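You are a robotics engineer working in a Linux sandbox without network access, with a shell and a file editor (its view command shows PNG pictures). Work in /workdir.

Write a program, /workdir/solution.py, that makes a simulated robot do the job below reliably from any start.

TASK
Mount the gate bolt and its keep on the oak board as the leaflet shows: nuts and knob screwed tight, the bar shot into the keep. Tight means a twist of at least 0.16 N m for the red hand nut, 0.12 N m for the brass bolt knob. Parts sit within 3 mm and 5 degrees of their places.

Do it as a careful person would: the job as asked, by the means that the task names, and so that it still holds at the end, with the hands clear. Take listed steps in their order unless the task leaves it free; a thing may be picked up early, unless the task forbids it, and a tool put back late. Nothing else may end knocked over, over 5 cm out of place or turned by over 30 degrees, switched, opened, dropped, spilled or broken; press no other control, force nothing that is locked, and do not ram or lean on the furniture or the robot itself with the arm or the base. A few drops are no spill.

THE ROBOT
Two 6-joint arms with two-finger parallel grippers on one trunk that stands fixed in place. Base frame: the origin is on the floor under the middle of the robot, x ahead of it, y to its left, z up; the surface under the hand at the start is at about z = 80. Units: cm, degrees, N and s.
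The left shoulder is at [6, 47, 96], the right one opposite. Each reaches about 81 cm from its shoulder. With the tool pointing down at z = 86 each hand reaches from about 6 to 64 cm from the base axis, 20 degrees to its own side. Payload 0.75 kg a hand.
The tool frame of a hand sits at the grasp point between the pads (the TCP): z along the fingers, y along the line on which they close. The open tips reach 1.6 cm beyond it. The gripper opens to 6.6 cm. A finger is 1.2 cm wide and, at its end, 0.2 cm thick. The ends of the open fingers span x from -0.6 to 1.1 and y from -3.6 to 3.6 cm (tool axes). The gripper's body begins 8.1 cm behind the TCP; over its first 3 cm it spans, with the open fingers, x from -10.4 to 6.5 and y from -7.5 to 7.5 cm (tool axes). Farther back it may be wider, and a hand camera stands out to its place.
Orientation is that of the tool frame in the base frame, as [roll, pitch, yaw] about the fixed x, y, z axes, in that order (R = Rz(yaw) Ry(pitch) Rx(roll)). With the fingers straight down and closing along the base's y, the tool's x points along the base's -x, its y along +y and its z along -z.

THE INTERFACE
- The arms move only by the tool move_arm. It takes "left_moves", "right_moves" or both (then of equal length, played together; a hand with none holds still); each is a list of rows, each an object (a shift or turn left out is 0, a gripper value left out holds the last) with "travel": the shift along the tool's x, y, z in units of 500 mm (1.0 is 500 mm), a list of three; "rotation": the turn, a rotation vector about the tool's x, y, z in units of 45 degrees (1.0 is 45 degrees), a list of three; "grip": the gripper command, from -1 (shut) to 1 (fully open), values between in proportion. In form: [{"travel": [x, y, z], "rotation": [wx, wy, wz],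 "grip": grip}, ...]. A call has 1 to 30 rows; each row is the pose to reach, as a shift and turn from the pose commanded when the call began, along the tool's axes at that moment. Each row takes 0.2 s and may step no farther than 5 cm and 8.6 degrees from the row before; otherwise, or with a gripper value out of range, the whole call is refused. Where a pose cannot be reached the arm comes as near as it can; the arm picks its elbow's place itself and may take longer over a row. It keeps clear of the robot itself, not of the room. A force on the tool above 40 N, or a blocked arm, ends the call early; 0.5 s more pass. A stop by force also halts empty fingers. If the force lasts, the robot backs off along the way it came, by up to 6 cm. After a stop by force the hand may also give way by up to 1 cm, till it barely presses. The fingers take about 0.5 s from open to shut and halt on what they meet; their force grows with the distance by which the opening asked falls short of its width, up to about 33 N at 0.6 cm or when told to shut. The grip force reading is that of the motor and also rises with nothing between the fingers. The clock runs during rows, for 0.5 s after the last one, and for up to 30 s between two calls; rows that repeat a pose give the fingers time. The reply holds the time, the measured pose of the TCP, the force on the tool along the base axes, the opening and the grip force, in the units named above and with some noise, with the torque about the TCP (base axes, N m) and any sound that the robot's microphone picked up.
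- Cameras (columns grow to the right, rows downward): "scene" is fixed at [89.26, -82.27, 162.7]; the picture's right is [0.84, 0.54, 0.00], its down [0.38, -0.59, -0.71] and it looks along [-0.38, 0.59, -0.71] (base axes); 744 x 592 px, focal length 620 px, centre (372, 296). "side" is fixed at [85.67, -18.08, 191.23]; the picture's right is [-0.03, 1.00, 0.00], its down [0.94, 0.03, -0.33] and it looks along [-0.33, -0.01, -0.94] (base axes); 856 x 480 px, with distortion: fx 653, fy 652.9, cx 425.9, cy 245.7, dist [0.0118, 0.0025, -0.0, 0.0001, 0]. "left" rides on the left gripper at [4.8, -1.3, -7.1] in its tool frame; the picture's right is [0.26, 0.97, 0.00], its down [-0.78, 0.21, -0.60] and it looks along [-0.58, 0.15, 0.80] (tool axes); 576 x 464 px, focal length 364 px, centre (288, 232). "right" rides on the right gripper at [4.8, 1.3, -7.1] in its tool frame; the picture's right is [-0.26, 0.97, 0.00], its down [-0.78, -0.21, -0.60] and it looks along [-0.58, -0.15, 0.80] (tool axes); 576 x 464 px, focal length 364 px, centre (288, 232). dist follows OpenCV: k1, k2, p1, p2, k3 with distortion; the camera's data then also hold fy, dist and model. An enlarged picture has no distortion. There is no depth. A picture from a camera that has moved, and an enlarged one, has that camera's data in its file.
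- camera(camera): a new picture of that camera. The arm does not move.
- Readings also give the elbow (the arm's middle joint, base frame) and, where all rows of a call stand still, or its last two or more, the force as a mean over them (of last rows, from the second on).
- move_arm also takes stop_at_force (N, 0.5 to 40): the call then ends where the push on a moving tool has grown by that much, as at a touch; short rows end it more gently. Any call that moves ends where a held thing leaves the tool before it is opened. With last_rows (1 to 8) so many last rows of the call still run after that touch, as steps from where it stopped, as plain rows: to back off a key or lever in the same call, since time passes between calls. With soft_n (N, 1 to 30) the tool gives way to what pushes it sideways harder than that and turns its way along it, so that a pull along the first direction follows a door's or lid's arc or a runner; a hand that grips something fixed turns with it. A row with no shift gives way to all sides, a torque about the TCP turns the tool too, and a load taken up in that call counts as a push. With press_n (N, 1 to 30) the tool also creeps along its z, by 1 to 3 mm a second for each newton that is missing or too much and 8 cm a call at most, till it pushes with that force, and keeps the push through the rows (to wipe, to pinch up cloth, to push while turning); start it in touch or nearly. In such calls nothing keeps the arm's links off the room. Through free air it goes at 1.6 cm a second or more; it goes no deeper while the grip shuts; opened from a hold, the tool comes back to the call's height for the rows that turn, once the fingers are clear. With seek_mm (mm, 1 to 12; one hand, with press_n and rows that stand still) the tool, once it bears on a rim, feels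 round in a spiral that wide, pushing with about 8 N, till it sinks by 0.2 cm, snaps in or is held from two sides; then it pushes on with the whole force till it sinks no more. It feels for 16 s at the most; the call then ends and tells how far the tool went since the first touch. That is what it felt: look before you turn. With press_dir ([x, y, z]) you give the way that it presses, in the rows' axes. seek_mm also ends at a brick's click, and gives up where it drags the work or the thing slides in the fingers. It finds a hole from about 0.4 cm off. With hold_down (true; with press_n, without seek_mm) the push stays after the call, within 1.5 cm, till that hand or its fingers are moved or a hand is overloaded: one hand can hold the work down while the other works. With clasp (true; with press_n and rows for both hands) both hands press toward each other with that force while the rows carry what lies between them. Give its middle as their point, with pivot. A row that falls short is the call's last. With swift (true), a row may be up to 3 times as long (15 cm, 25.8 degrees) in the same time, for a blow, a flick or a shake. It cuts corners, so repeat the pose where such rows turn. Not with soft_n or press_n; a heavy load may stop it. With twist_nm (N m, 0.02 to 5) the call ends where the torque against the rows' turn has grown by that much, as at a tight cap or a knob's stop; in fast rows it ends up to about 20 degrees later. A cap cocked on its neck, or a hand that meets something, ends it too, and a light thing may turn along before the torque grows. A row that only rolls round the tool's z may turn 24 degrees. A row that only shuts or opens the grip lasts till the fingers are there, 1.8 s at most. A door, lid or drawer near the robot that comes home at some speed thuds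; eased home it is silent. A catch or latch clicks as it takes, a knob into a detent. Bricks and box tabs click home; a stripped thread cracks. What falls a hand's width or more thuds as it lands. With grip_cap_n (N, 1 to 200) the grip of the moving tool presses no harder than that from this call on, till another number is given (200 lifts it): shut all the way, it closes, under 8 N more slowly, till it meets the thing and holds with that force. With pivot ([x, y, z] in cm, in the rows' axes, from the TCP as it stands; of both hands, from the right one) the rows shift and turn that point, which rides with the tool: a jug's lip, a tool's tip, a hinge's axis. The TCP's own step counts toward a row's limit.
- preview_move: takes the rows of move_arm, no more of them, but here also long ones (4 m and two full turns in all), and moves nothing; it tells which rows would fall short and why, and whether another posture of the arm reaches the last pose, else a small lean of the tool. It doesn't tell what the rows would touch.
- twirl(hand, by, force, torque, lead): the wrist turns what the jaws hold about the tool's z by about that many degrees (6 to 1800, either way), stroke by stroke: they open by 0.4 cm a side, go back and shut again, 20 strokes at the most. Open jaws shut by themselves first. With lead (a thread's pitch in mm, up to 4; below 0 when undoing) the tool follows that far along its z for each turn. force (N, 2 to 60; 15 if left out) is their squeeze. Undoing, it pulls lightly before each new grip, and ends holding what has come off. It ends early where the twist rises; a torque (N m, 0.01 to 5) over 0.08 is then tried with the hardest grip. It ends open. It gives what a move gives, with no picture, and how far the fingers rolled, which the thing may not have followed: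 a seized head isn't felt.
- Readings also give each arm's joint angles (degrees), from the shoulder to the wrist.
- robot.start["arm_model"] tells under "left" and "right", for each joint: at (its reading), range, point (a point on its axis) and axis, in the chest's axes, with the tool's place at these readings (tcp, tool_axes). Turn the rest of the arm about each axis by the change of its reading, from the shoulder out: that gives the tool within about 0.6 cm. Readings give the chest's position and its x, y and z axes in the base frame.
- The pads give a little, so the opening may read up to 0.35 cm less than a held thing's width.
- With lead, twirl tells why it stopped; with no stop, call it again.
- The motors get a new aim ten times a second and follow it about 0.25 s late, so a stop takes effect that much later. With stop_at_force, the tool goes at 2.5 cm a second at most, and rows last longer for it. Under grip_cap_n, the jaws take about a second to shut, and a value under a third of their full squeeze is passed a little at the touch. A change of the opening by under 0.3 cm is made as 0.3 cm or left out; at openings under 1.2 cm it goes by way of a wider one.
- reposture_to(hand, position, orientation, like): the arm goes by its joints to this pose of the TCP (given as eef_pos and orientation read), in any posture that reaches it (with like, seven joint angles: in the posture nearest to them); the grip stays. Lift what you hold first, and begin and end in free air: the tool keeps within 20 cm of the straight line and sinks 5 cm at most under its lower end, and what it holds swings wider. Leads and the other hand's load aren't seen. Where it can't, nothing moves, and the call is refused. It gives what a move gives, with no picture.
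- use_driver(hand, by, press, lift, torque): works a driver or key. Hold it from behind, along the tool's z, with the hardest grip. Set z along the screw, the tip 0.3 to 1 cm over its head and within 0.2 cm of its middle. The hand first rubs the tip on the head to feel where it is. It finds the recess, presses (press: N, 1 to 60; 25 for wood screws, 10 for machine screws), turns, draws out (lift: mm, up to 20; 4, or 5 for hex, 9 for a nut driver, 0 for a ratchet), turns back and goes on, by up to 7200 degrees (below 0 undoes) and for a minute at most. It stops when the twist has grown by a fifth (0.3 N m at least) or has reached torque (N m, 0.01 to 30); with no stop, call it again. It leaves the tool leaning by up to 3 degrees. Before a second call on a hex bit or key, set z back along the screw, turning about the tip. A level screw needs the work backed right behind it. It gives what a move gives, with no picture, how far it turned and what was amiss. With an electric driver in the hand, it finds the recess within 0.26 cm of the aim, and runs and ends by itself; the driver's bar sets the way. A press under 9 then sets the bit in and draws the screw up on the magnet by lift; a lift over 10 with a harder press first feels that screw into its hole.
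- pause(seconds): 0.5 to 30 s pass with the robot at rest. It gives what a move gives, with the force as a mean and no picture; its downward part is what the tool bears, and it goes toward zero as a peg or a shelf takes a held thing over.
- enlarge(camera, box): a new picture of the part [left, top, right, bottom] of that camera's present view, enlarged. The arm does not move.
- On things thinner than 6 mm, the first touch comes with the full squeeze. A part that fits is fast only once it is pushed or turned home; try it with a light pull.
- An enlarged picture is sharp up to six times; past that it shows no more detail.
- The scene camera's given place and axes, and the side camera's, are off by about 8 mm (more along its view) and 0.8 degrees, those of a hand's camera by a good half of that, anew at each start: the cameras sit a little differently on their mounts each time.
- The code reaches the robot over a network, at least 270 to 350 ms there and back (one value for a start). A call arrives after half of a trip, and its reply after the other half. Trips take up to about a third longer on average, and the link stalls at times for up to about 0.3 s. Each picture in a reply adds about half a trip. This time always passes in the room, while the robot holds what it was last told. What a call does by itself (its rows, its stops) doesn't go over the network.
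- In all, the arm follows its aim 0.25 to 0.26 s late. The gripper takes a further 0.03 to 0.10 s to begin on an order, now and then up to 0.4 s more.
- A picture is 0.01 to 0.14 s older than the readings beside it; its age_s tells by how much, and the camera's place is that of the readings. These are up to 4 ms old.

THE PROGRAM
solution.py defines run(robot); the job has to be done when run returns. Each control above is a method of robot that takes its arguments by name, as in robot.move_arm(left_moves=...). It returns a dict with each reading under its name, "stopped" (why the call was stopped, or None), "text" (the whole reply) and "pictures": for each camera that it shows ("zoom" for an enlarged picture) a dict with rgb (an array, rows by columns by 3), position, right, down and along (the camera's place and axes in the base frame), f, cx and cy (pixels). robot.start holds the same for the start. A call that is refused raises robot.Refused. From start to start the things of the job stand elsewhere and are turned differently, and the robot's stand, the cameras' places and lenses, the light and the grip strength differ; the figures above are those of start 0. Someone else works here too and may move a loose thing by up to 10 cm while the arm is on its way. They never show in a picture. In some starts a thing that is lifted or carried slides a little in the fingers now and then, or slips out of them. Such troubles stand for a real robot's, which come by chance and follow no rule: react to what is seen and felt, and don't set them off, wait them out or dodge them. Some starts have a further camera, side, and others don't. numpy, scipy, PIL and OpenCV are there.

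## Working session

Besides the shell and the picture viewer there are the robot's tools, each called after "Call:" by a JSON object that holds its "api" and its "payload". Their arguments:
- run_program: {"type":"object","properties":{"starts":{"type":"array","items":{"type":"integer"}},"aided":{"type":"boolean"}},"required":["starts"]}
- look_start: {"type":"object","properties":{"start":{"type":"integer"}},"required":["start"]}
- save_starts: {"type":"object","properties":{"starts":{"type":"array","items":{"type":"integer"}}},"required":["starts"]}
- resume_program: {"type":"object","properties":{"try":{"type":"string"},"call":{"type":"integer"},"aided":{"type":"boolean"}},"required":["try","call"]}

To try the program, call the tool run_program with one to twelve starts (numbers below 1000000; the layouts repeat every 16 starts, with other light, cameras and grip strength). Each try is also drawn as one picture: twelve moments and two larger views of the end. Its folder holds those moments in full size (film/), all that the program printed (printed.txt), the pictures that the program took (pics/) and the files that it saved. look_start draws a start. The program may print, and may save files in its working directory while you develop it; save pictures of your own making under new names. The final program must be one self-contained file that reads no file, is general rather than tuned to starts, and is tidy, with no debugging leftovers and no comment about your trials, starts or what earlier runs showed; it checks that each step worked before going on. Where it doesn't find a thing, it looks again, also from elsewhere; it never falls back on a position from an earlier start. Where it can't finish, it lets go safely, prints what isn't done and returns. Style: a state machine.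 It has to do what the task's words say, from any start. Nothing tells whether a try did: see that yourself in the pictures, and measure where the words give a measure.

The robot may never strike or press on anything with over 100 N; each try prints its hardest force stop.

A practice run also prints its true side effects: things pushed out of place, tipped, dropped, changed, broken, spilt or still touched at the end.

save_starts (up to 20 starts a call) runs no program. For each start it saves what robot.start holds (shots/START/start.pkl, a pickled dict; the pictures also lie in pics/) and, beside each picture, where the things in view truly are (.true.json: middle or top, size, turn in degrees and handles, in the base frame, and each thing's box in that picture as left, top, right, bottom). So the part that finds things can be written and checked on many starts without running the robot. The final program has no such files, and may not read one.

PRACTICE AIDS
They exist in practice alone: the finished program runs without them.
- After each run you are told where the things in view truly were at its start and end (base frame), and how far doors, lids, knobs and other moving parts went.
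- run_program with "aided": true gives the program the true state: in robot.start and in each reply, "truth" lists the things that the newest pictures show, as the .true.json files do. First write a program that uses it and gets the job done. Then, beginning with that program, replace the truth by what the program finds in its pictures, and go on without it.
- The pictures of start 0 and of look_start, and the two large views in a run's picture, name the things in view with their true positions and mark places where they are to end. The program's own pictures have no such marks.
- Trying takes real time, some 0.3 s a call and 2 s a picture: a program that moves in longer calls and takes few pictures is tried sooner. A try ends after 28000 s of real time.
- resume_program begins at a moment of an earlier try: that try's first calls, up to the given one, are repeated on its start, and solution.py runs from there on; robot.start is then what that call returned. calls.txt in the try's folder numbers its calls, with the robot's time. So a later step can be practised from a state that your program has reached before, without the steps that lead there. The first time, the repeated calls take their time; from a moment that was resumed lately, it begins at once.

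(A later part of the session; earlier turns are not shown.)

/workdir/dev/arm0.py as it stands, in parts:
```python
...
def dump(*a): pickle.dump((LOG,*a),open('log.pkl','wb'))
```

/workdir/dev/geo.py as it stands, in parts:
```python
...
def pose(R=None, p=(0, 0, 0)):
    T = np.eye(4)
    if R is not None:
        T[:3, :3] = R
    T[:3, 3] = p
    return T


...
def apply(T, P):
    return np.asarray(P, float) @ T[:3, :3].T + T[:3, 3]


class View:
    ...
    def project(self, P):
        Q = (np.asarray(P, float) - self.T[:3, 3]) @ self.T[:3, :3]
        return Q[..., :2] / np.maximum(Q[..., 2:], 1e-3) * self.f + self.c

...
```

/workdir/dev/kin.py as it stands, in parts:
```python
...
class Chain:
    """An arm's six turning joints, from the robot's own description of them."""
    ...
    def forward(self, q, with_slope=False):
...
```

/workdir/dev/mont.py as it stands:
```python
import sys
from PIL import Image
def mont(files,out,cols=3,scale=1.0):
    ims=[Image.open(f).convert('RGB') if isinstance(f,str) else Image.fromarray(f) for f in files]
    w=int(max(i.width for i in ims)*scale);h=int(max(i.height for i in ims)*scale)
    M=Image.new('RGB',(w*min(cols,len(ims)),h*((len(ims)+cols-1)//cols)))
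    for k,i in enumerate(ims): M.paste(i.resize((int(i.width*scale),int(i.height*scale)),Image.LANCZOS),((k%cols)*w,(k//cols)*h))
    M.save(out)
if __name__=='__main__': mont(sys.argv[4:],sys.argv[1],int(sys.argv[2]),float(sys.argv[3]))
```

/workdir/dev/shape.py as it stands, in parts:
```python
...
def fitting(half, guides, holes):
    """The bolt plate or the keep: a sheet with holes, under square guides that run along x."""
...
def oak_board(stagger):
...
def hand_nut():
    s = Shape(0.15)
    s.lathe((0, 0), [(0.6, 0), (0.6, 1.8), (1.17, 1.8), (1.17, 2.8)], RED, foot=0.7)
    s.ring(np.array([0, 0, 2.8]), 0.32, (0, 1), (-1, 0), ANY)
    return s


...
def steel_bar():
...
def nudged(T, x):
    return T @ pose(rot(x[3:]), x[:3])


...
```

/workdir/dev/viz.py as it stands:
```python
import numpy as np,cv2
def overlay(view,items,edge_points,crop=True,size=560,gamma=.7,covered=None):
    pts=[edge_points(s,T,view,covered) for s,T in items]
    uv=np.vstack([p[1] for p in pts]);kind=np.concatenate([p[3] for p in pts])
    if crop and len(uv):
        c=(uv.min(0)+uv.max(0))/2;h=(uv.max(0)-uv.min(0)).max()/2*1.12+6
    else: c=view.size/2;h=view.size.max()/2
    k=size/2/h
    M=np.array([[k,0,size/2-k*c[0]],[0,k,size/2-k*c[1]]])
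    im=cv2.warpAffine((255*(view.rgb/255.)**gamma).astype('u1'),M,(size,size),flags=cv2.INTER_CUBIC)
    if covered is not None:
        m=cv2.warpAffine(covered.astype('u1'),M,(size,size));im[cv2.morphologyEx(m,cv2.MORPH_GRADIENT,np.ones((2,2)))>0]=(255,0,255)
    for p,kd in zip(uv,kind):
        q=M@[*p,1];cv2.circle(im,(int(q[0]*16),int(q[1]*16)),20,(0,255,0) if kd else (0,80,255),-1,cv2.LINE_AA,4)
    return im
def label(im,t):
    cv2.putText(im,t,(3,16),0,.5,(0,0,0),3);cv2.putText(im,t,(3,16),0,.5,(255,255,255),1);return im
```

```bash
cd /workdir; cat > /tmp/v.py <<'E'
import sys;sys.path.insert(0,'/workdir/dev')
import pickle,cv2,numpy as np
from mont import mont
from viz import label
LOG,_,_,T=pickle.load(open('runs/007_start16/log.pkl','rb'))
for i,l in enumerate(LOG):print(i,l['tag'],l['cam'],end='; ')
ims=[label(cv2.imdecode(l['pic']['rgb'],1),f"{i} {l['cam']} {l['tag']}") for i,l in enumerate(LOG)]
mont([im for im,l in zip(ims,LOG) if l['tag']=='survey'],'/tmp/a.png',4,.8)
mont([im for im,l in zip(ims,LOG) if '|' in l['tag']],'/tmp/b.png',4,.7)
E
python /tmp/v.py
```

```text
0 survey right; 1 survey right; 2 survey right; 3 jaws right; 4 jaws right; 5 survey right; 6 survey right; 7 survey right; 8 survey left; 9 survey left; 10 survey left; 11 jaws left; 12 jaws left; 13 survey left; 14 survey left; 15 survey left; 16 bolt plate|11 left; 17 bolt plate|11z left; 18 bolt plate|4.5 left; 19 bolt plate|4.5z left; 20 bolt keep|11 left; 21 bolt keep|11z left; 22 bolt keep|4.5 left; 23 bolt keep|4.5z left; 24 square steel bar|11 left; 25 square steel bar|11z left; 26 square steel bar|4.5 left; 27 square steel bar|4.5z left; 28 red hand nut|11 left; 29 red hand nut|11z left; 30 red hand nut|4.5 left; 31 red hand nut|4.5z left; 32 brass bolt knob|11 left; 33 brass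 bolt knob|11z left; 34 brass bolt knob|4.5 left; 35 brass bolt knob|4.5z left; 36 oak sample board|11 right; 37 oak sample board|11z right; 38 oak sample board|5 right; 39 oak sample board|5z right; 
```

View /tmp/a.png

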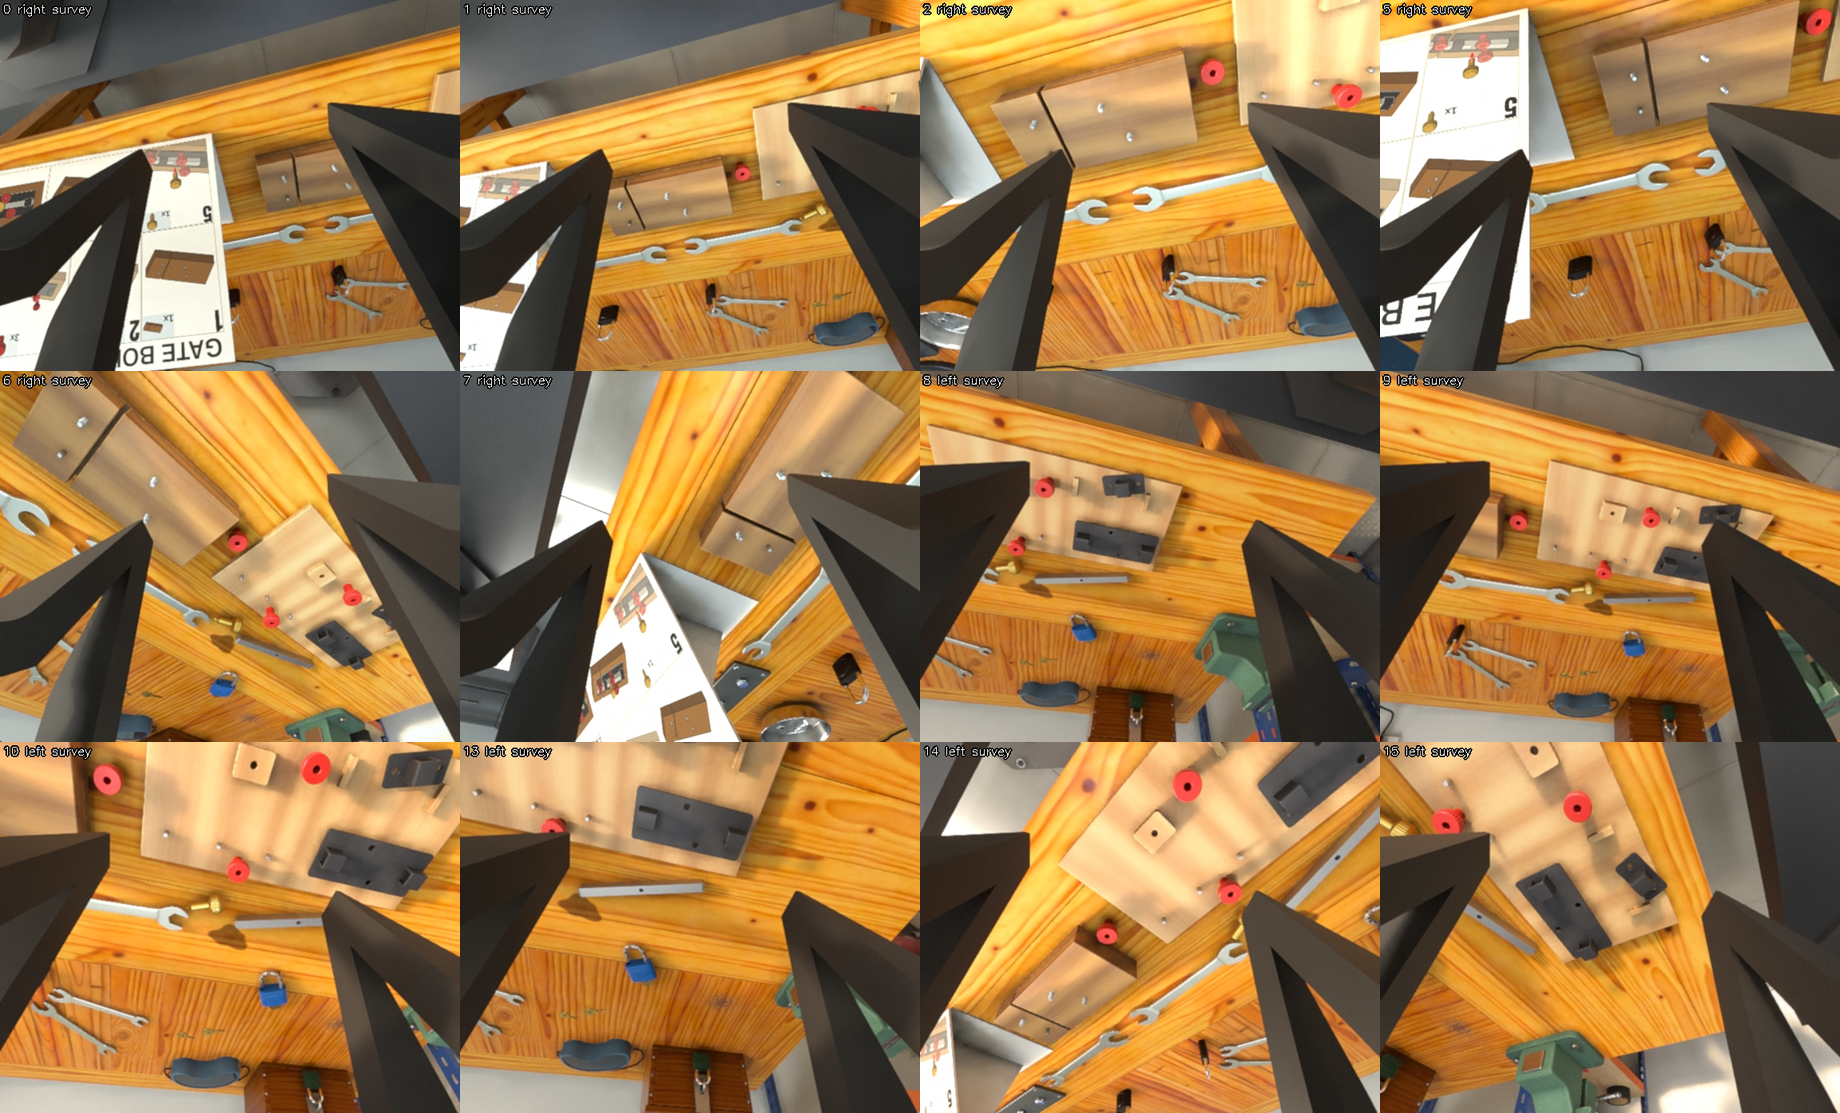

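View /tmp/b.png

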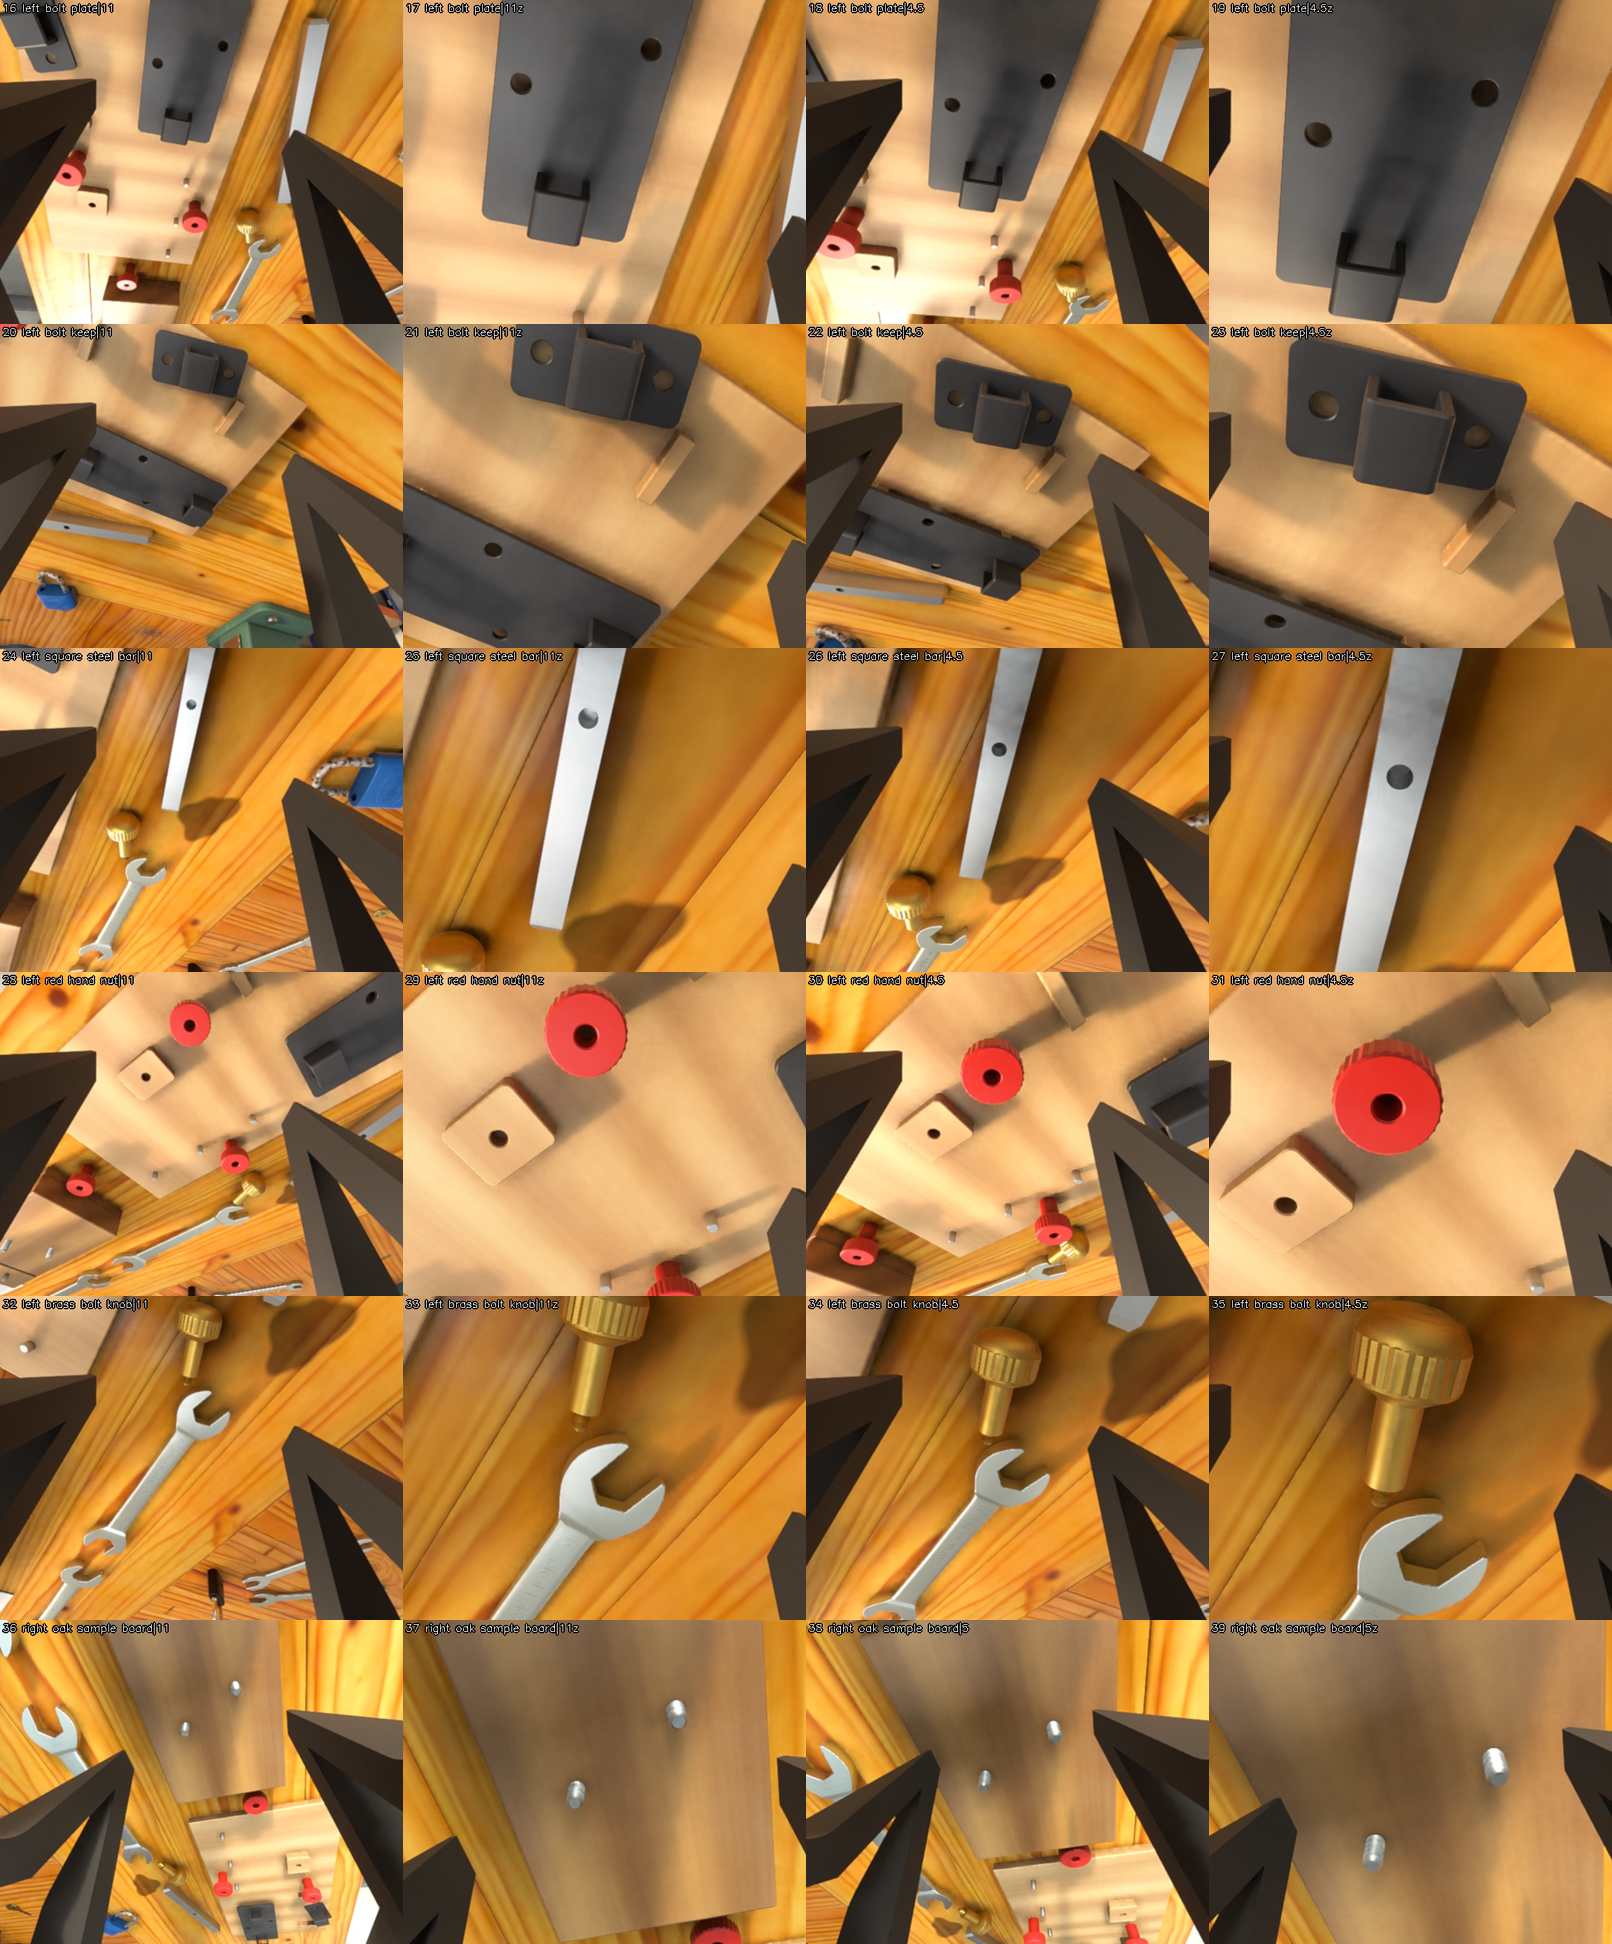

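View /workdir/start0/pics/000_scene.png

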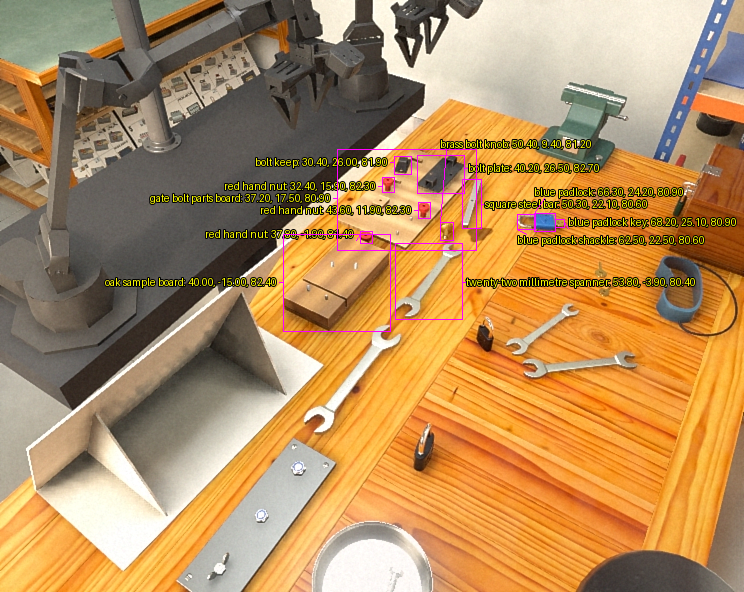

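```bash
cd /workdir; cat dev/sfm.py; cat dev/shapefit.py; python - <<'E'
import pickle,numpy as np
np.set_printoptions(precision=3,suppress=True,linewidth=200)
s=pickle.load(open('shots/0/start.pkl','rb'))
for k,v in s['arm_model']['right'].items():print(k,v)
LOG,_,_,T=pickle.load(open('runs/007_start16/log.pkl','rb'))
print(LOG[0]['read']);print({k:v for k,v in LOG[0]['pic'].items() if k!='rgb'})
for t in T:
    if t['name'] in('bolt plate','red hand nut','oak sample board'):print(t)
E
```

```text
import pickle,numpy as np,cv2,sys
from scipy.spatial.transform import Rotation as Rot
from scipy.optimize import least_squares
from scipy.sparse import lil_matrix
np.set_printoptions(precision=2,suppress=True,linewidth=200)
L=[l for l in pickle.load(open(sys.argv[1],'rb')) if l['tag'].startswith(('pose','step'))]
L=[l for i,l in enumerate(L) if l['tag']=='pose' or i%2==0]
def camR(p):
    R=np.stack([p['right'],p['down'],p['along']],1);u,_,v=np.linalg.svd(R);return u@v
sift=cv2.SIFT_create(contrastThreshold=0.015)
F=[]
k=10
for l in L:
    p=l['pic'];R=camR(p);c=p['position']
    X,Y=np.meshgrid(20+np.arange(70*k)/k,-50+np.arange(80*k)/k)
    P=(np.stack([X,Y,np.full_like(X,80)],-1)-c)@R
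    z=np.maximum(P[...,2],1e-3)
    u=(P[...,0]/z*p['f']+p['cx']-.5).astype('f4');v=(P[...,1]/z*p['f']+p['cy']-.5).astype('f4')
    im=cv2.remap(p['rgb'],u,v,cv2.INTER_CUBIC)
    m=cv2.erode(((im[...,0].astype(int)-im[...,2]>45)|(im.min(2)>150)).astype('u1'),np.ones((9,9)))
    m[z>45]=0
    kp,de=sift.detectAndCompute(cv2.cvtColor(im,cv2.COLOR_RGB2GRAY),m)
    xy=np.array([q.pt for q in kp]).astype('f4')
    uv=np.stack([cv2.remap(u,xy[None,:,0],xy[None,:,1],1)[0],cv2.remap(v,xy[None,:,0],xy[None,:,1],1)[0]],1)+.5
    F.append((xy,uv,de))
bf=cv2.BFMatcher();M=[]
for i in range(len(L)):
    for j in range(i):
        mm=[a for a,b in bf.knnMatch(F[i][2],F[j][2],k=2) if a.distance<.8*b.distance]
        a=np.array([m.queryIdx for m in mm]);b=np.array([m.trainIdx for m in mm])
        if len(a)<12:continue
        ok=np.linalg.norm(F[i][0][a]-F[j][0][b],axis=1)<60;a=a[ok];b=b[ok]
        if len(a)<12:continue
        H,inl=cv2.findHomography(F[i][0][a],F[j][0][b],cv2.RANSAC,1.2)
        if H is None or inl.sum()<12:continue
        idx=np.flatnonzero(inl[:,0]);idx=np.random.permutation(idx)[:25]
        for t in idx:M.append((i,j,*F[i][1][a[t]],*F[j][1][b[t]]))
M=np.array(M);I=M[:,0].astype(int);J=M[:,1].astype(int);print(len(L),len(M))
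R0=np.array([camR(l['pic']) for l in L]);C0=np.array([l['pic']['position'] for l in L])
def ray(uv):return np.c_[(uv-[288,232])/364.2,np.ones(len(uv))]
a=ray(M[:,2:4]);b=ray(M[:,4:6])
def res(x):
    x=x.reshape(-1,6);R=Rot.from_rotvec(np.radians(x[:,3:])).as_matrix()@R0;C=C0+x[:,:3]
    d=np.einsum('nij,nj->ni',R[I],a);P=C[I]+d*((80-C[I,2])/d[:,2])[:,None]
    q=np.einsum('nji,nj->ni',R[J],P-C[J]);e=(q[:,:2]/q[:,2:]-b[:,:2])*364
    return np.r_[e.ravel(),(x*[.3,.3,.3,.02,.02,.02]).ravel()]
S=lil_matrix((2*len(M)+6*len(L),6*len(L)))
for n in range(len(M)):
    S[2*n:2*n+2,6*I[n]:6*I[n]+6]=1;S[2*n:2*n+2,6*J[n]:6*J[n]+6]=1
for n in range(6*len(L)):S[2*len(M)+n,n]=1
x=np.zeros(6*len(L))
for sc in(5,.5):
  for it in range(12):
    r=res(x);Jm=np.stack([(res(x+1e-4*e)-r)/1e-4 for e in np.eye(len(x))],1)
    w=1/(1+(r/sc)**2);w[2*len(M):]=1
    x-=np.linalg.solve(Jm.T@(Jm*w[:,None]),Jm.T@(w*r))
print(np.median(abs(res(x)[:2*len(M)])))
x=x.reshape(-1,6);out=[]
for n,l in enumerate(L):
    R=Rot.from_rotvec(np.radians(x[n,3:])).as_matrix();tcp=np.array(l['read']['right_eef_pos'])
    dt=C0[n]+x[n,:3]+R@(tcp-C0[n])-tcp
    print(l['tag'],((I==n)|(J==n)).sum(),l['read']['right_joint angles'],'rot',x[n,3:],'tcp',dt)
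    out.append((l['read'],R0[n],C0[n],R@R0[n],C0[n]+x[n,:3],((I==n)|(J==n)).sum()))
pickle.dump(out,open('/tmp/sfm.pkl','wb'))
from shape import *
from scipy.spatial import cKDTree
def refine(build,par,free,data,sigma,span=0.1,iters=6,fixpose=False,psig=None):
    """data: list of dict(view,T,prior,arg,cover). joint GN on shape parameters and poses"""
    par=dict(par);par0=dict(par)
    for it in range(iters):
        Hs=np.zeros((len(free),)*2);gs=np.zeros(len(free));back=[];sh=[]
        for d in data:
            v=d['view'];s=build(par,d.get('arg'))
            d['T'],share,_=fit(s,d['T'],[v],sigma,(span*1.5,span),[d.get('cover')],d.get('prior'));sh.append(share)
            T=d['T'];P,uv,n,kind,w,dep=edge_points(s,T,v,d.get('cover'))
            sc=v.f/np.median(dep);px=max(3,span*sc)
            off,st=candidates(v,uv,n,kind,px);like=st*np.exp(-.5*(off/(.4*px))**2);k=like.argmax(1)
            o=off[np.arange(len(k)),k];w=w*like.max(1)/(0.4**2+(0.012*sc)**2)
            Jp=np.stack([((v.project(apply(nudged(T,1e-3*e),P))-uv)*n).sum(1)*1e3 for e in np.eye(6)],1)
            Js=[]
            for f in free:
                q=dict(par);q[f]+=1e-3
                P2,uv2,n2,*_=edge_points(build(q,d.get('arg')),T,v)
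                dist,j=cKDTree(np.c_[P2,n2*.2]).query(np.c_[P,n*.2])
                Js.append(np.where(dist<0.01,((uv2[j]-uv)*n).sum(1)*1e3,0))
            Js=np.array(Js).T
            A=Jp.T@(Jp*w[:,None])+np.diag(1/np.array(sigma,float)**2);B=Jp.T@(Js*w[:,None]);a=Jp.T@(w*o)
            if d.get('prior') is not None:
                aw=inv(T)@d['prior'];a=a+np.r_[aw[:3,3],rotvec(aw[:3,:3])]/np.array(sigma,float)**2
            Ai=np.linalg.inv(A);Hs+=Js.T@(Js*w[:,None])-B.T@Ai@B;gs+=Js.T@(w*o)-B.T@Ai@a;back.append((Ai,B,a))
        dx=np.linalg.solve(Hs+np.eye(len(free))*100,gs)
        for f,x in zip(free,dx):par[f]+=x
        for d,(Ai,B,a) in zip(data,back):d['T']=nudged(d['T'],Ai@(a-B@dx))
        print(it,round(np.mean(sh),3),{f:round(float(par[f]),3) for f in free})
    return par
at [61.28, 23.53, 0.0, 51.47, 0.03, 105.96, 61.05]
range [[-175.0, 175.0], [-104.0, 70.0], [0.0, 0.0], [2.0, 178.0], [-175.0, 175.0], [-105.0, 126.0], [-175.0, 175.0]]
point [[6.0, -47.0, -4.81], [6.0, -47.0, 0.0], [6.0, -47.0, 0.0], [14.38, -31.71, 25.13], [23.66, -14.77, 30.31], [28.3, -6.3, 32.9], [28.21, -6.45, 22.42]]
axis [[0.0, 0.0, 1.0], [-0.877, 0.4805, 0.0], [0.0, 0.0, 0.0], [-0.877, 0.4805, 0.0], [0.4641, 0.8471, 0.2589], [-0.8771, 0.4804, 0.0005], [-0.0084, -0.0144, -0.9999]]
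slides [False, False, False, False, False, False, False]
tcp [28.14, -6.58, 12.92]
tool_axes [[-1.0, -0.0033, 0.0077], [-0.0034, 0.9999, -0.0144], [-0.0076, -0.0144, -0.9999]]
{'stopped': None, 'clock': 11.3, 'left_eef_pos': [15.01, 30.3, 113.16], 'left_orientation': [-179.7, 0.5, -179.8], 'left_ft_force': [1.9, -3.6, 3.6], 'left_moment': [-0.14, -0.09, -0.01], 'left_grip_width': 6.59, 'left_finger_force': 0.1, 'left_joint angles': [61.9, -30.4, 0.0, 104.4, -0.3, 105.5, 62.0], 'left_elbow': [1.31, 55.91, 124.92], 'right_eef_pos': [15.77, -26.1, 112.96], 'right_orientation': [179.8, 0.3, -180.0], 'right_ft_force': [-1.2, -4.2, -4.0], 'right_moment': [-0.13, 0.03, -0.01], 'right_grip_width': 6.59, 'right_finger_force': 0.0, 'right_joint angles': [65.1, -22.9, 0.0, 99.4, -0.1, 103.2, 65.0], 'right_elbow': [3.4, -52.6, 126.02], "right joints allow a turn about the tool's z of": [110.0, -240.0], 'chest position': [-0.0, -0.01, 96.01], 'chest axes': [[1.0, 0.0, 0.0], [0.0, 1.0, 0.0], [0.0, 0.0, 1.0]]}
{'position': array([ 10.93, -24.88, 119.97]), 'right': array([0.256, 0.967, 0.005]), 'down': array([ 0.774, -0.207,  0.599]), 'along': array([ 0.58 , -0.149, -0.801]), 'f': 364.2, 'cx': 288.0, 'cy': 232.0, 'age_s': 0.036}
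{'name': 'bolt plate', 'centre': [40.2, 26.5, 82.7], 'size': [13.0, 5.8, 2.0], 'yaw': -90.0, 'tilt': 0, 'foot_top_z': [81.7, 83.7]}
{'name': 'red hand nut', 'centre': [32.4, 15.9, 82.3], 'size': [2.4, 2.4, 2.8], 'yaw': 136.0, 'tilt': 0, 'foot_top_z': [80.9, 83.7]}
{'name': 'red hand nut', 'centre': [37.8, -1.9, 81.4], 'size': [2.4, 2.4, 2.8], 'yaw': -179.0, 'tilt': 0, 'foot_top_z': [80.0, 82.8]}
{'name': 'red hand nut', 'centre': [43.6, 11.9, 82.3], 'size': [2.4, 2.4, 2.8], 'yaw': 64.0, 'tilt': 0, 'foot_top_z': [80.9, 83.7]}
{'name': 'oak sample board', 'centre': [40.0, -15.0, 82.4], 'size': [21.0, 10.0, 4.8], 'yaw': -90.0, 'tilt': 0, 'foot_top_z': [80.0, 84.8]}
```

```bash
cd /workdir; cat > dev/sfm2.py <<'E'
import sys;sys.path.insert(0,'/workdir/dev')
import pickle
from shape import *
from kin import *
np.set_printoptions(precision=2,suppress=True,linewidth=200)
def load(path):
    d=pickle.load(open(path,'rb'));LOG=d[0]
    for l in LOG:l['pic']['rgb']=cv2.imdecode(l['pic']['rgb'],1)
    return LOG,d[-1]
def readpose(r,n):return pose(Rotation.from_euler('xyz',r[n+'_orientation'],degrees=True).as_matrix(),r[n+'_eef_pos'])
sift=cv2.SIFT_create(contrastThreshold=0.012)
def features(v):
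    k=10;X,Y=np.meshgrid(15+np.arange(65*k)/k,-50+np.arange(105*k)/k)
    P=np.stack([X,Y,np.full_like(X,80)],-1);uv=v.project(P).astype('f4');z=(P-v.T[:3,3])@v.T[:3,2]
    im=cv2.remap(v.rgb,uv,None,cv2.INTER_CUBIC)
    m=cv2.erode((im[...,0].astype(int)-im[...,2]>55).astype('u1'),np.ones((11,11)));m[(z>50)|(z<3)]=0
    kp,de=sift.detectAndCompute(im[...,1].copy(),m)
    xy=np.array([q.pt for q in kp]).astype('f4').reshape(-1,2)
    return xy,v.project(np.c_[xy/k+[15,-50],np.full(len(xy),80)]),de
def matches(V):
    F=[features(v) for v in V];bf=cv2.BFMatcher();M=[]
    for i in range(len(V)):
        for j in range(i):
            if min(len(F[i][0]),len(F[j][0]))<12:continue
            mm=[a for a,b in bf.knnMatch(F[i][2],F[j][2],k=2) if a.distance<.8*b.distance]
            a=np.array([m.queryIdx for m in mm]);b=np.array([m.trainIdx for m in mm])
            if len(a)<12:continue
            ok=np.linalg.norm(F[i][0][a]-F[j][0][b],axis=1)<80;a=a[ok];b=b[ok]
            if len(a)<12:continue
            H,inl=cv2.findHomography(F[i][0][a],F[j][0][b],cv2.RANSAC,1.2)
            if H is None or inl.sum()<12:continue
            for t in np.random.permutation(np.flatnonzero(inl[:,0]))[:25]:M.append((i,j,*F[i][1][a[t]],*F[j][1][b[t]]))
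    return np.array(M)
if __name__=='__main__':
  for run in sys.argv[1:]:
    LOG,T=load(run+'/log.pkl');L=[l for l in LOG if not l['tag'].endswith('z') and l['tag']!='jaws']
    V=[View(l['pic']) for l in L];M=matches(V);I,J=M[:,:2].T.astype(int)
    print(run,[(int((I==n).sum()+(J==n).sum())) for n in range(len(L))],[l['pic']['f'] for l in (L[0],L[6])])
    pickle.dump(M,open(run+'/matches.pkl','wb'))
E
time python dev/sfm2.py runs/007_start1[6-9]
```

```text
runs/007_start16 [0, 41, 181, 82, 89, 12, 50, 60, 229, 122, 114, 97, 40, 13, 88, 58, 164, 25, 195, 16, 144, 116, 42, 14] [364.2, 364.2]
runs/007_start17 [0, 13, 185, 125, 117, 61, 82, 34, 162, 113, 120, 91, 60, 39, 114, 100, 32, 0, 168, 15, 45, 0, 84, 0] [364.2, 364.2]
runs/007_start18 [0, 27, 133, 58, 32, 36, 16, 47, 167, 51, 97, 42, 25, 25, 14, 0, 0, 0, 100, 100, 139, 45, 0, 12] [364.2, 364.2]
runs/007_start19 [21, 52, 181, 23, 38, 32, 69, 13, 227, 82, 36, 82, 37, 25, 85, 24, 31, 14, 121, 116, 138, 125] [364.2, 364.2]
real	0m17.239s
user	0m20.608s
sys	0m1.526s
```

```bash
cd /workdir; cat > /tmp/cal.py <<'E'
import sys;sys.path.insert(0,'/workdir/dev')
from sfm2 import *
SH={'bolt plate':fitting(6.5,(-5,5),((-1,2),(1,-2))),'bolt keep':fitting(1.5,(0,),((0,2),(0,-2))),'red hand nut':hand_nut(),'oak sample board':oak_board(1),'square steel bar':steel_bar()}
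def truthpose(t):
    c=np.array(t['centre'],float);n=t['name']
    c[2]+={'bolt plate':-1,'bolt keep':-1,'red hand nut':-1.4,'oak sample board':1.1,'square steel bar':0}[n]
    return pose(rot([0,0,t['yaw']]),c)
def lever(ch,q):
    T,J,pts=ch.forward(q,True);ax=J[3:].T
    ms=[((pts[1]+pts[2])/2,.8,2),((pts[2]+pts[4])/2,.8,3),((pts[4]+T[:3,3])/2,.9,6)]
    return np.array([sum(m*np.cross(p-pts[j],[0,0,-.098])@ax[j] for p,m,k in ms if j<k) for j in range(6)])
for run in sys.argv[1:]:
    LOG,TR=load(run+'/log.pkl');L=[l for l in LOG if not l['tag'].endswith('z') and l['tag']!='jaws']
    st=pickle.load(open('shots/0/start.pkl','rb'));CH={s:Chain(st,s) for s in('left','right')}
    V=[View(l['pic']) for l in L];M=pickle.load(open(run+'/matches.pkl','rb'));I,J=M[:,:2].T.astype(int)
    Q=[np.array(l['read'][l['cam']+'_joint angles'])[CH['left'].used] for l in L]
    R0=[readpose(l['read'],l['cam']) for l in L];V0=[v.T.copy() for v in V]
    JJ=[CH[l['cam']].forward(q,True)[1] for l,q in zip(L,Q)];TAU=[lever(CH[l['cam']],q) for l,q in zip(L,Q)]
    n=len(L);S=[int(l['cam']=='right') for l in L]
    def cams(x):
        out=[]
        for i in range(n):
            a=x[S[i]*12:S[i]*12+12];d=JJ[i]@(a[:6]+x[24:30]*TAU[i]+x[30+6*i:36+6*i])
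            T=pose(rot(d[3:])@R0[i][:3,:3],R0[i][:3,3]+d[:3]);out.append(nudged(T@inv(R0[i])@V0[i],a[6:]))
        return np.array(out)
    sig=np.r_[[.5,1,1,2,2,2,.5,.5,.5,.6,.6,.6]*2,[.5]*6,[.1,.15,.15,.3,.3,.3]*n]
    ray=lambda uv:np.c_[(uv-V[0].c)/364.2,np.ones(len(uv))]
    a=ray(M[:,2:4]);b=ray(M[:,4:6]);OBS=[]
    def res(x):
        C=cams(x);d=np.einsum('nij,nj->ni',C[I,:3,:3],a);P=C[I,:3,3]+d*((80-C[I,2,3])/d[:,2])[:,None]
        q=np.einsum('nji,nj->ni',C[J,:3,:3],P-C[J,:3,3]);e=(q[:,:2]/q[:,2:]-b[:,:2])*364/1.0
        o=[(((W-C[i,:3,3])@C[i,:3,:3])[:,:2]/((W-C[i,:3,3])@C[i,:3,:3])[:,2:]*364.2+V[0].c-uv).ravel()/1.5 for i,W,uv in OBS]
        return np.r_[e.ravel(),np.concatenate(o) if o else [],x/sig]
    def solve(x,scs):
        for sc in scs:
            r=res(x);Jm=np.stack([(res(x+1e-4*e)-r)/1e-4 for e in np.eye(len(x))],1)
            w=1/(1+(r/sc)**2);w[-len(x):]=1
            x=x-np.linalg.solve(Jm.T@(Jm*w[:,None]),Jm.T@(w*r))
        return x
    x=solve(np.zeros(len(sig)),(30,10,5,2,1,1))
    for rnd in range(2):
        C=cams(x);OBS.clear();E=[]
        for i,v in enumerate(V):
            v.T=C[i]
            for t in TR:
                if t['name'] not in SH or t['tilt']>1:continue
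                T=truthpose(t);uv=v.project(T[:3,3]);dep=(T[:3,3]-v.T[:3,3])@v.T[:3,2]
                if not(20<uv[0]<556 and 20<uv[1]<440 and dep>3):continue
                F,share,sp=fit(SH[t['name']],T,[v],[1,1,.5,1,1,2],(1.2,.6,.3,.12))
                if share>.42:
                    P={'bolt plate':[[5,0,1],[-5,0,1]],'oak sample board':[[6,2,0],[-3,2,0],[0,-2,0]],'square steel bar':[[5,0,0],[-5,0,0]]}.get(t['name'],[[0,0,2.]])
                    OBS.append((i,apply(T,P),v.project(apply(F,P))));E.append([S[i],*(F[:3,3]-T[:3,3])])
        E=np.array(E)
        for s in(0,1):print(run,rnd,s,(E[:,0]==s).sum(),'mean',E[E[:,0]==s,1:].mean(0),'sd',E[E[:,0]==s,1:].std(0))
        x=solve(x,(10,5,2,1,1))
    print('L',x[:12],'\nR',x[12:24],'\nsag',x[24:30],'slack sd',x[30:].reshape(-1,6).std(0),'res',np.median(abs(res(x)[:2*len(M)])))
    pickle.dump((cams(x),x,Q,S,R0,V0),open(run+'/true.pkl','wb'))
E
time python /tmp/cal.py runs/007_start1[6-9]
```

```text
runs/007_start16 0 0 54 mean [ 0.07  0.21 -0.17] sd [0.34 0.33 0.55]
runs/007_start16 0 1 25 mean [ 0.17  0.36 -0.37] sd [0.3  0.46 0.39]
runs/007_start16 1 0 54 mean [ 0.02  0.08 -0.11] sd [0.35 0.36 0.54]
runs/007_start16 1 1 26 mean [ 0.08  0.33 -0.3 ] sd [0.24 0.49 0.37]
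L [ 0.69  0.42  0.37 -2.3  -1.21 -0.52  0.18  0.07  0.98 -0.62  0.12  0.12] 
R [ 0.64 -0.3  -0.1  -0.03 -1.55 -0.3  -0.06 -0.09 -0.42  0.12 -0.25 -0.24] 
sag [ 0.   -0.03  0.11 -0.01 -0.01  0.  ] slack sd [0.04 0.07 0.04 0.09 0.1  0.13] res 0.25823699365037267
runs/007_start17 0 0 29 mean [-0.42 -0.44 -0.19] sd [0.15 0.28 0.33]
runs/007_start17 0 1 24 mean [-0.48 -0.13 -0.21] sd [0.17 0.3  0.25]
runs/007_start17 1 0 30 mean [ 0.09 -0.08 -0.14] sd [0.13 0.27 0.34]
runs/007_start17 1 1 24 mean [ 0.07  0.19 -0.17] sd [0.11 0.27 0.25]
L [-1.12 -0.27  0.26  2.7   0.07 -0.4   0.06 -0.17 -0.13  0.2  -0.49 -0.28] 
R [-0.89  1.18 -0.77  0.96  1.76 -1.93 -0.39  0.53  0.94 -0.35  0.35  0.11] 
sag [ 0.   -0.01  0.03 -0.01  0.    0.  ] slack sd [0.04 0.05 0.06 0.12 0.09 0.11] res 0.27845735143792216
runs/007_start18 0 0 35 mean [-0.38  0.54 -0.52] sd [0.49 0.37 0.57]
runs/007_start18 0 1 18 mean [-0.41  0.51 -0.41] sd [0.24 0.63 0.35]
runs/007_start18 1 0 34 mean [ 0.29  0.09 -0.42] sd [0.42 0.41 0.48]
runs/007_start18 1 1 18 mean [ 0.23  0.39 -0.54] sd [0.26 0.57 0.46]
L [ 0.79  1.14 -0.49 -2.87  0.53 -1.26 -0.4   0.15  0.19  0.15  0.46  0.63] 
R [ 0.28  1.38 -0.24 -2.15  1.15 -1.95 -0.54  0.39  1.21  0.27  0.2  -0.02] 
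sag [ 0.   -0.08 -0.03 -0.02 -0.02  0.  ] slack sd [0.04 0.07 0.06 0.13 0.09 0.12] res 0.29232856094257154
runs/007_start19 0 0 22 mean [ 0.01 -0.58 -0.56] sd [0.49 0.58 0.57]
runs/007_start19 0 1 10 mean [-0.08 -0.16 -0.57] sd [0.55 0.34 0.46]
runs/007_start19 1 0 22 mean [ 0.43 -0.31 -0.47] sd [0.57 0.48 0.57]
runs/007_start19 1 1 10 mean [ 0.41  0.12 -0.39] sd [0.56 0.27 0.42]
L [-0.66 -0.26  0.37  1.46 -0.    0.7   0.42 -0.17  0.19 -0.2   0.2   0.01] 
R [-1.71  0.65 -0.26  2.2   3.26  1.6   0.07  0.44 -0.23  0.17  0.05  0.16] 
sag [ 0.    0.01 -0.11  0.   -0.01 -0.  ] slack sd [0.03 0.07 0.04 0.1  0.17 0.14] res 0.23422709388219293
real	0m19.106s
user	0m25.597s
sys	0m0.167s
```

```bash
cd /workdir; cat > /tmp/v.py <<'E'
import sys;sys.path.insert(0,'/workdir/dev')
from sfm2 import *
from mont import mont
ims=[]
for r in(16,17):
    LOG,_=load(f'runs/007_start{r}/log.pkl')
    for i in(2,3,4):
        im=LOG[i]['pic']['rgb'];im=(255*(im/255.)**.5).astype('u1');ims.append(im);print(LOG[i]['read']['right_grip_width'])
mont(ims,'/tmp/a.png',3,1.0)
E
python /tmp/v.py
```

```text
6.59
4.0
2.0
6.61
4.0
2.0
```

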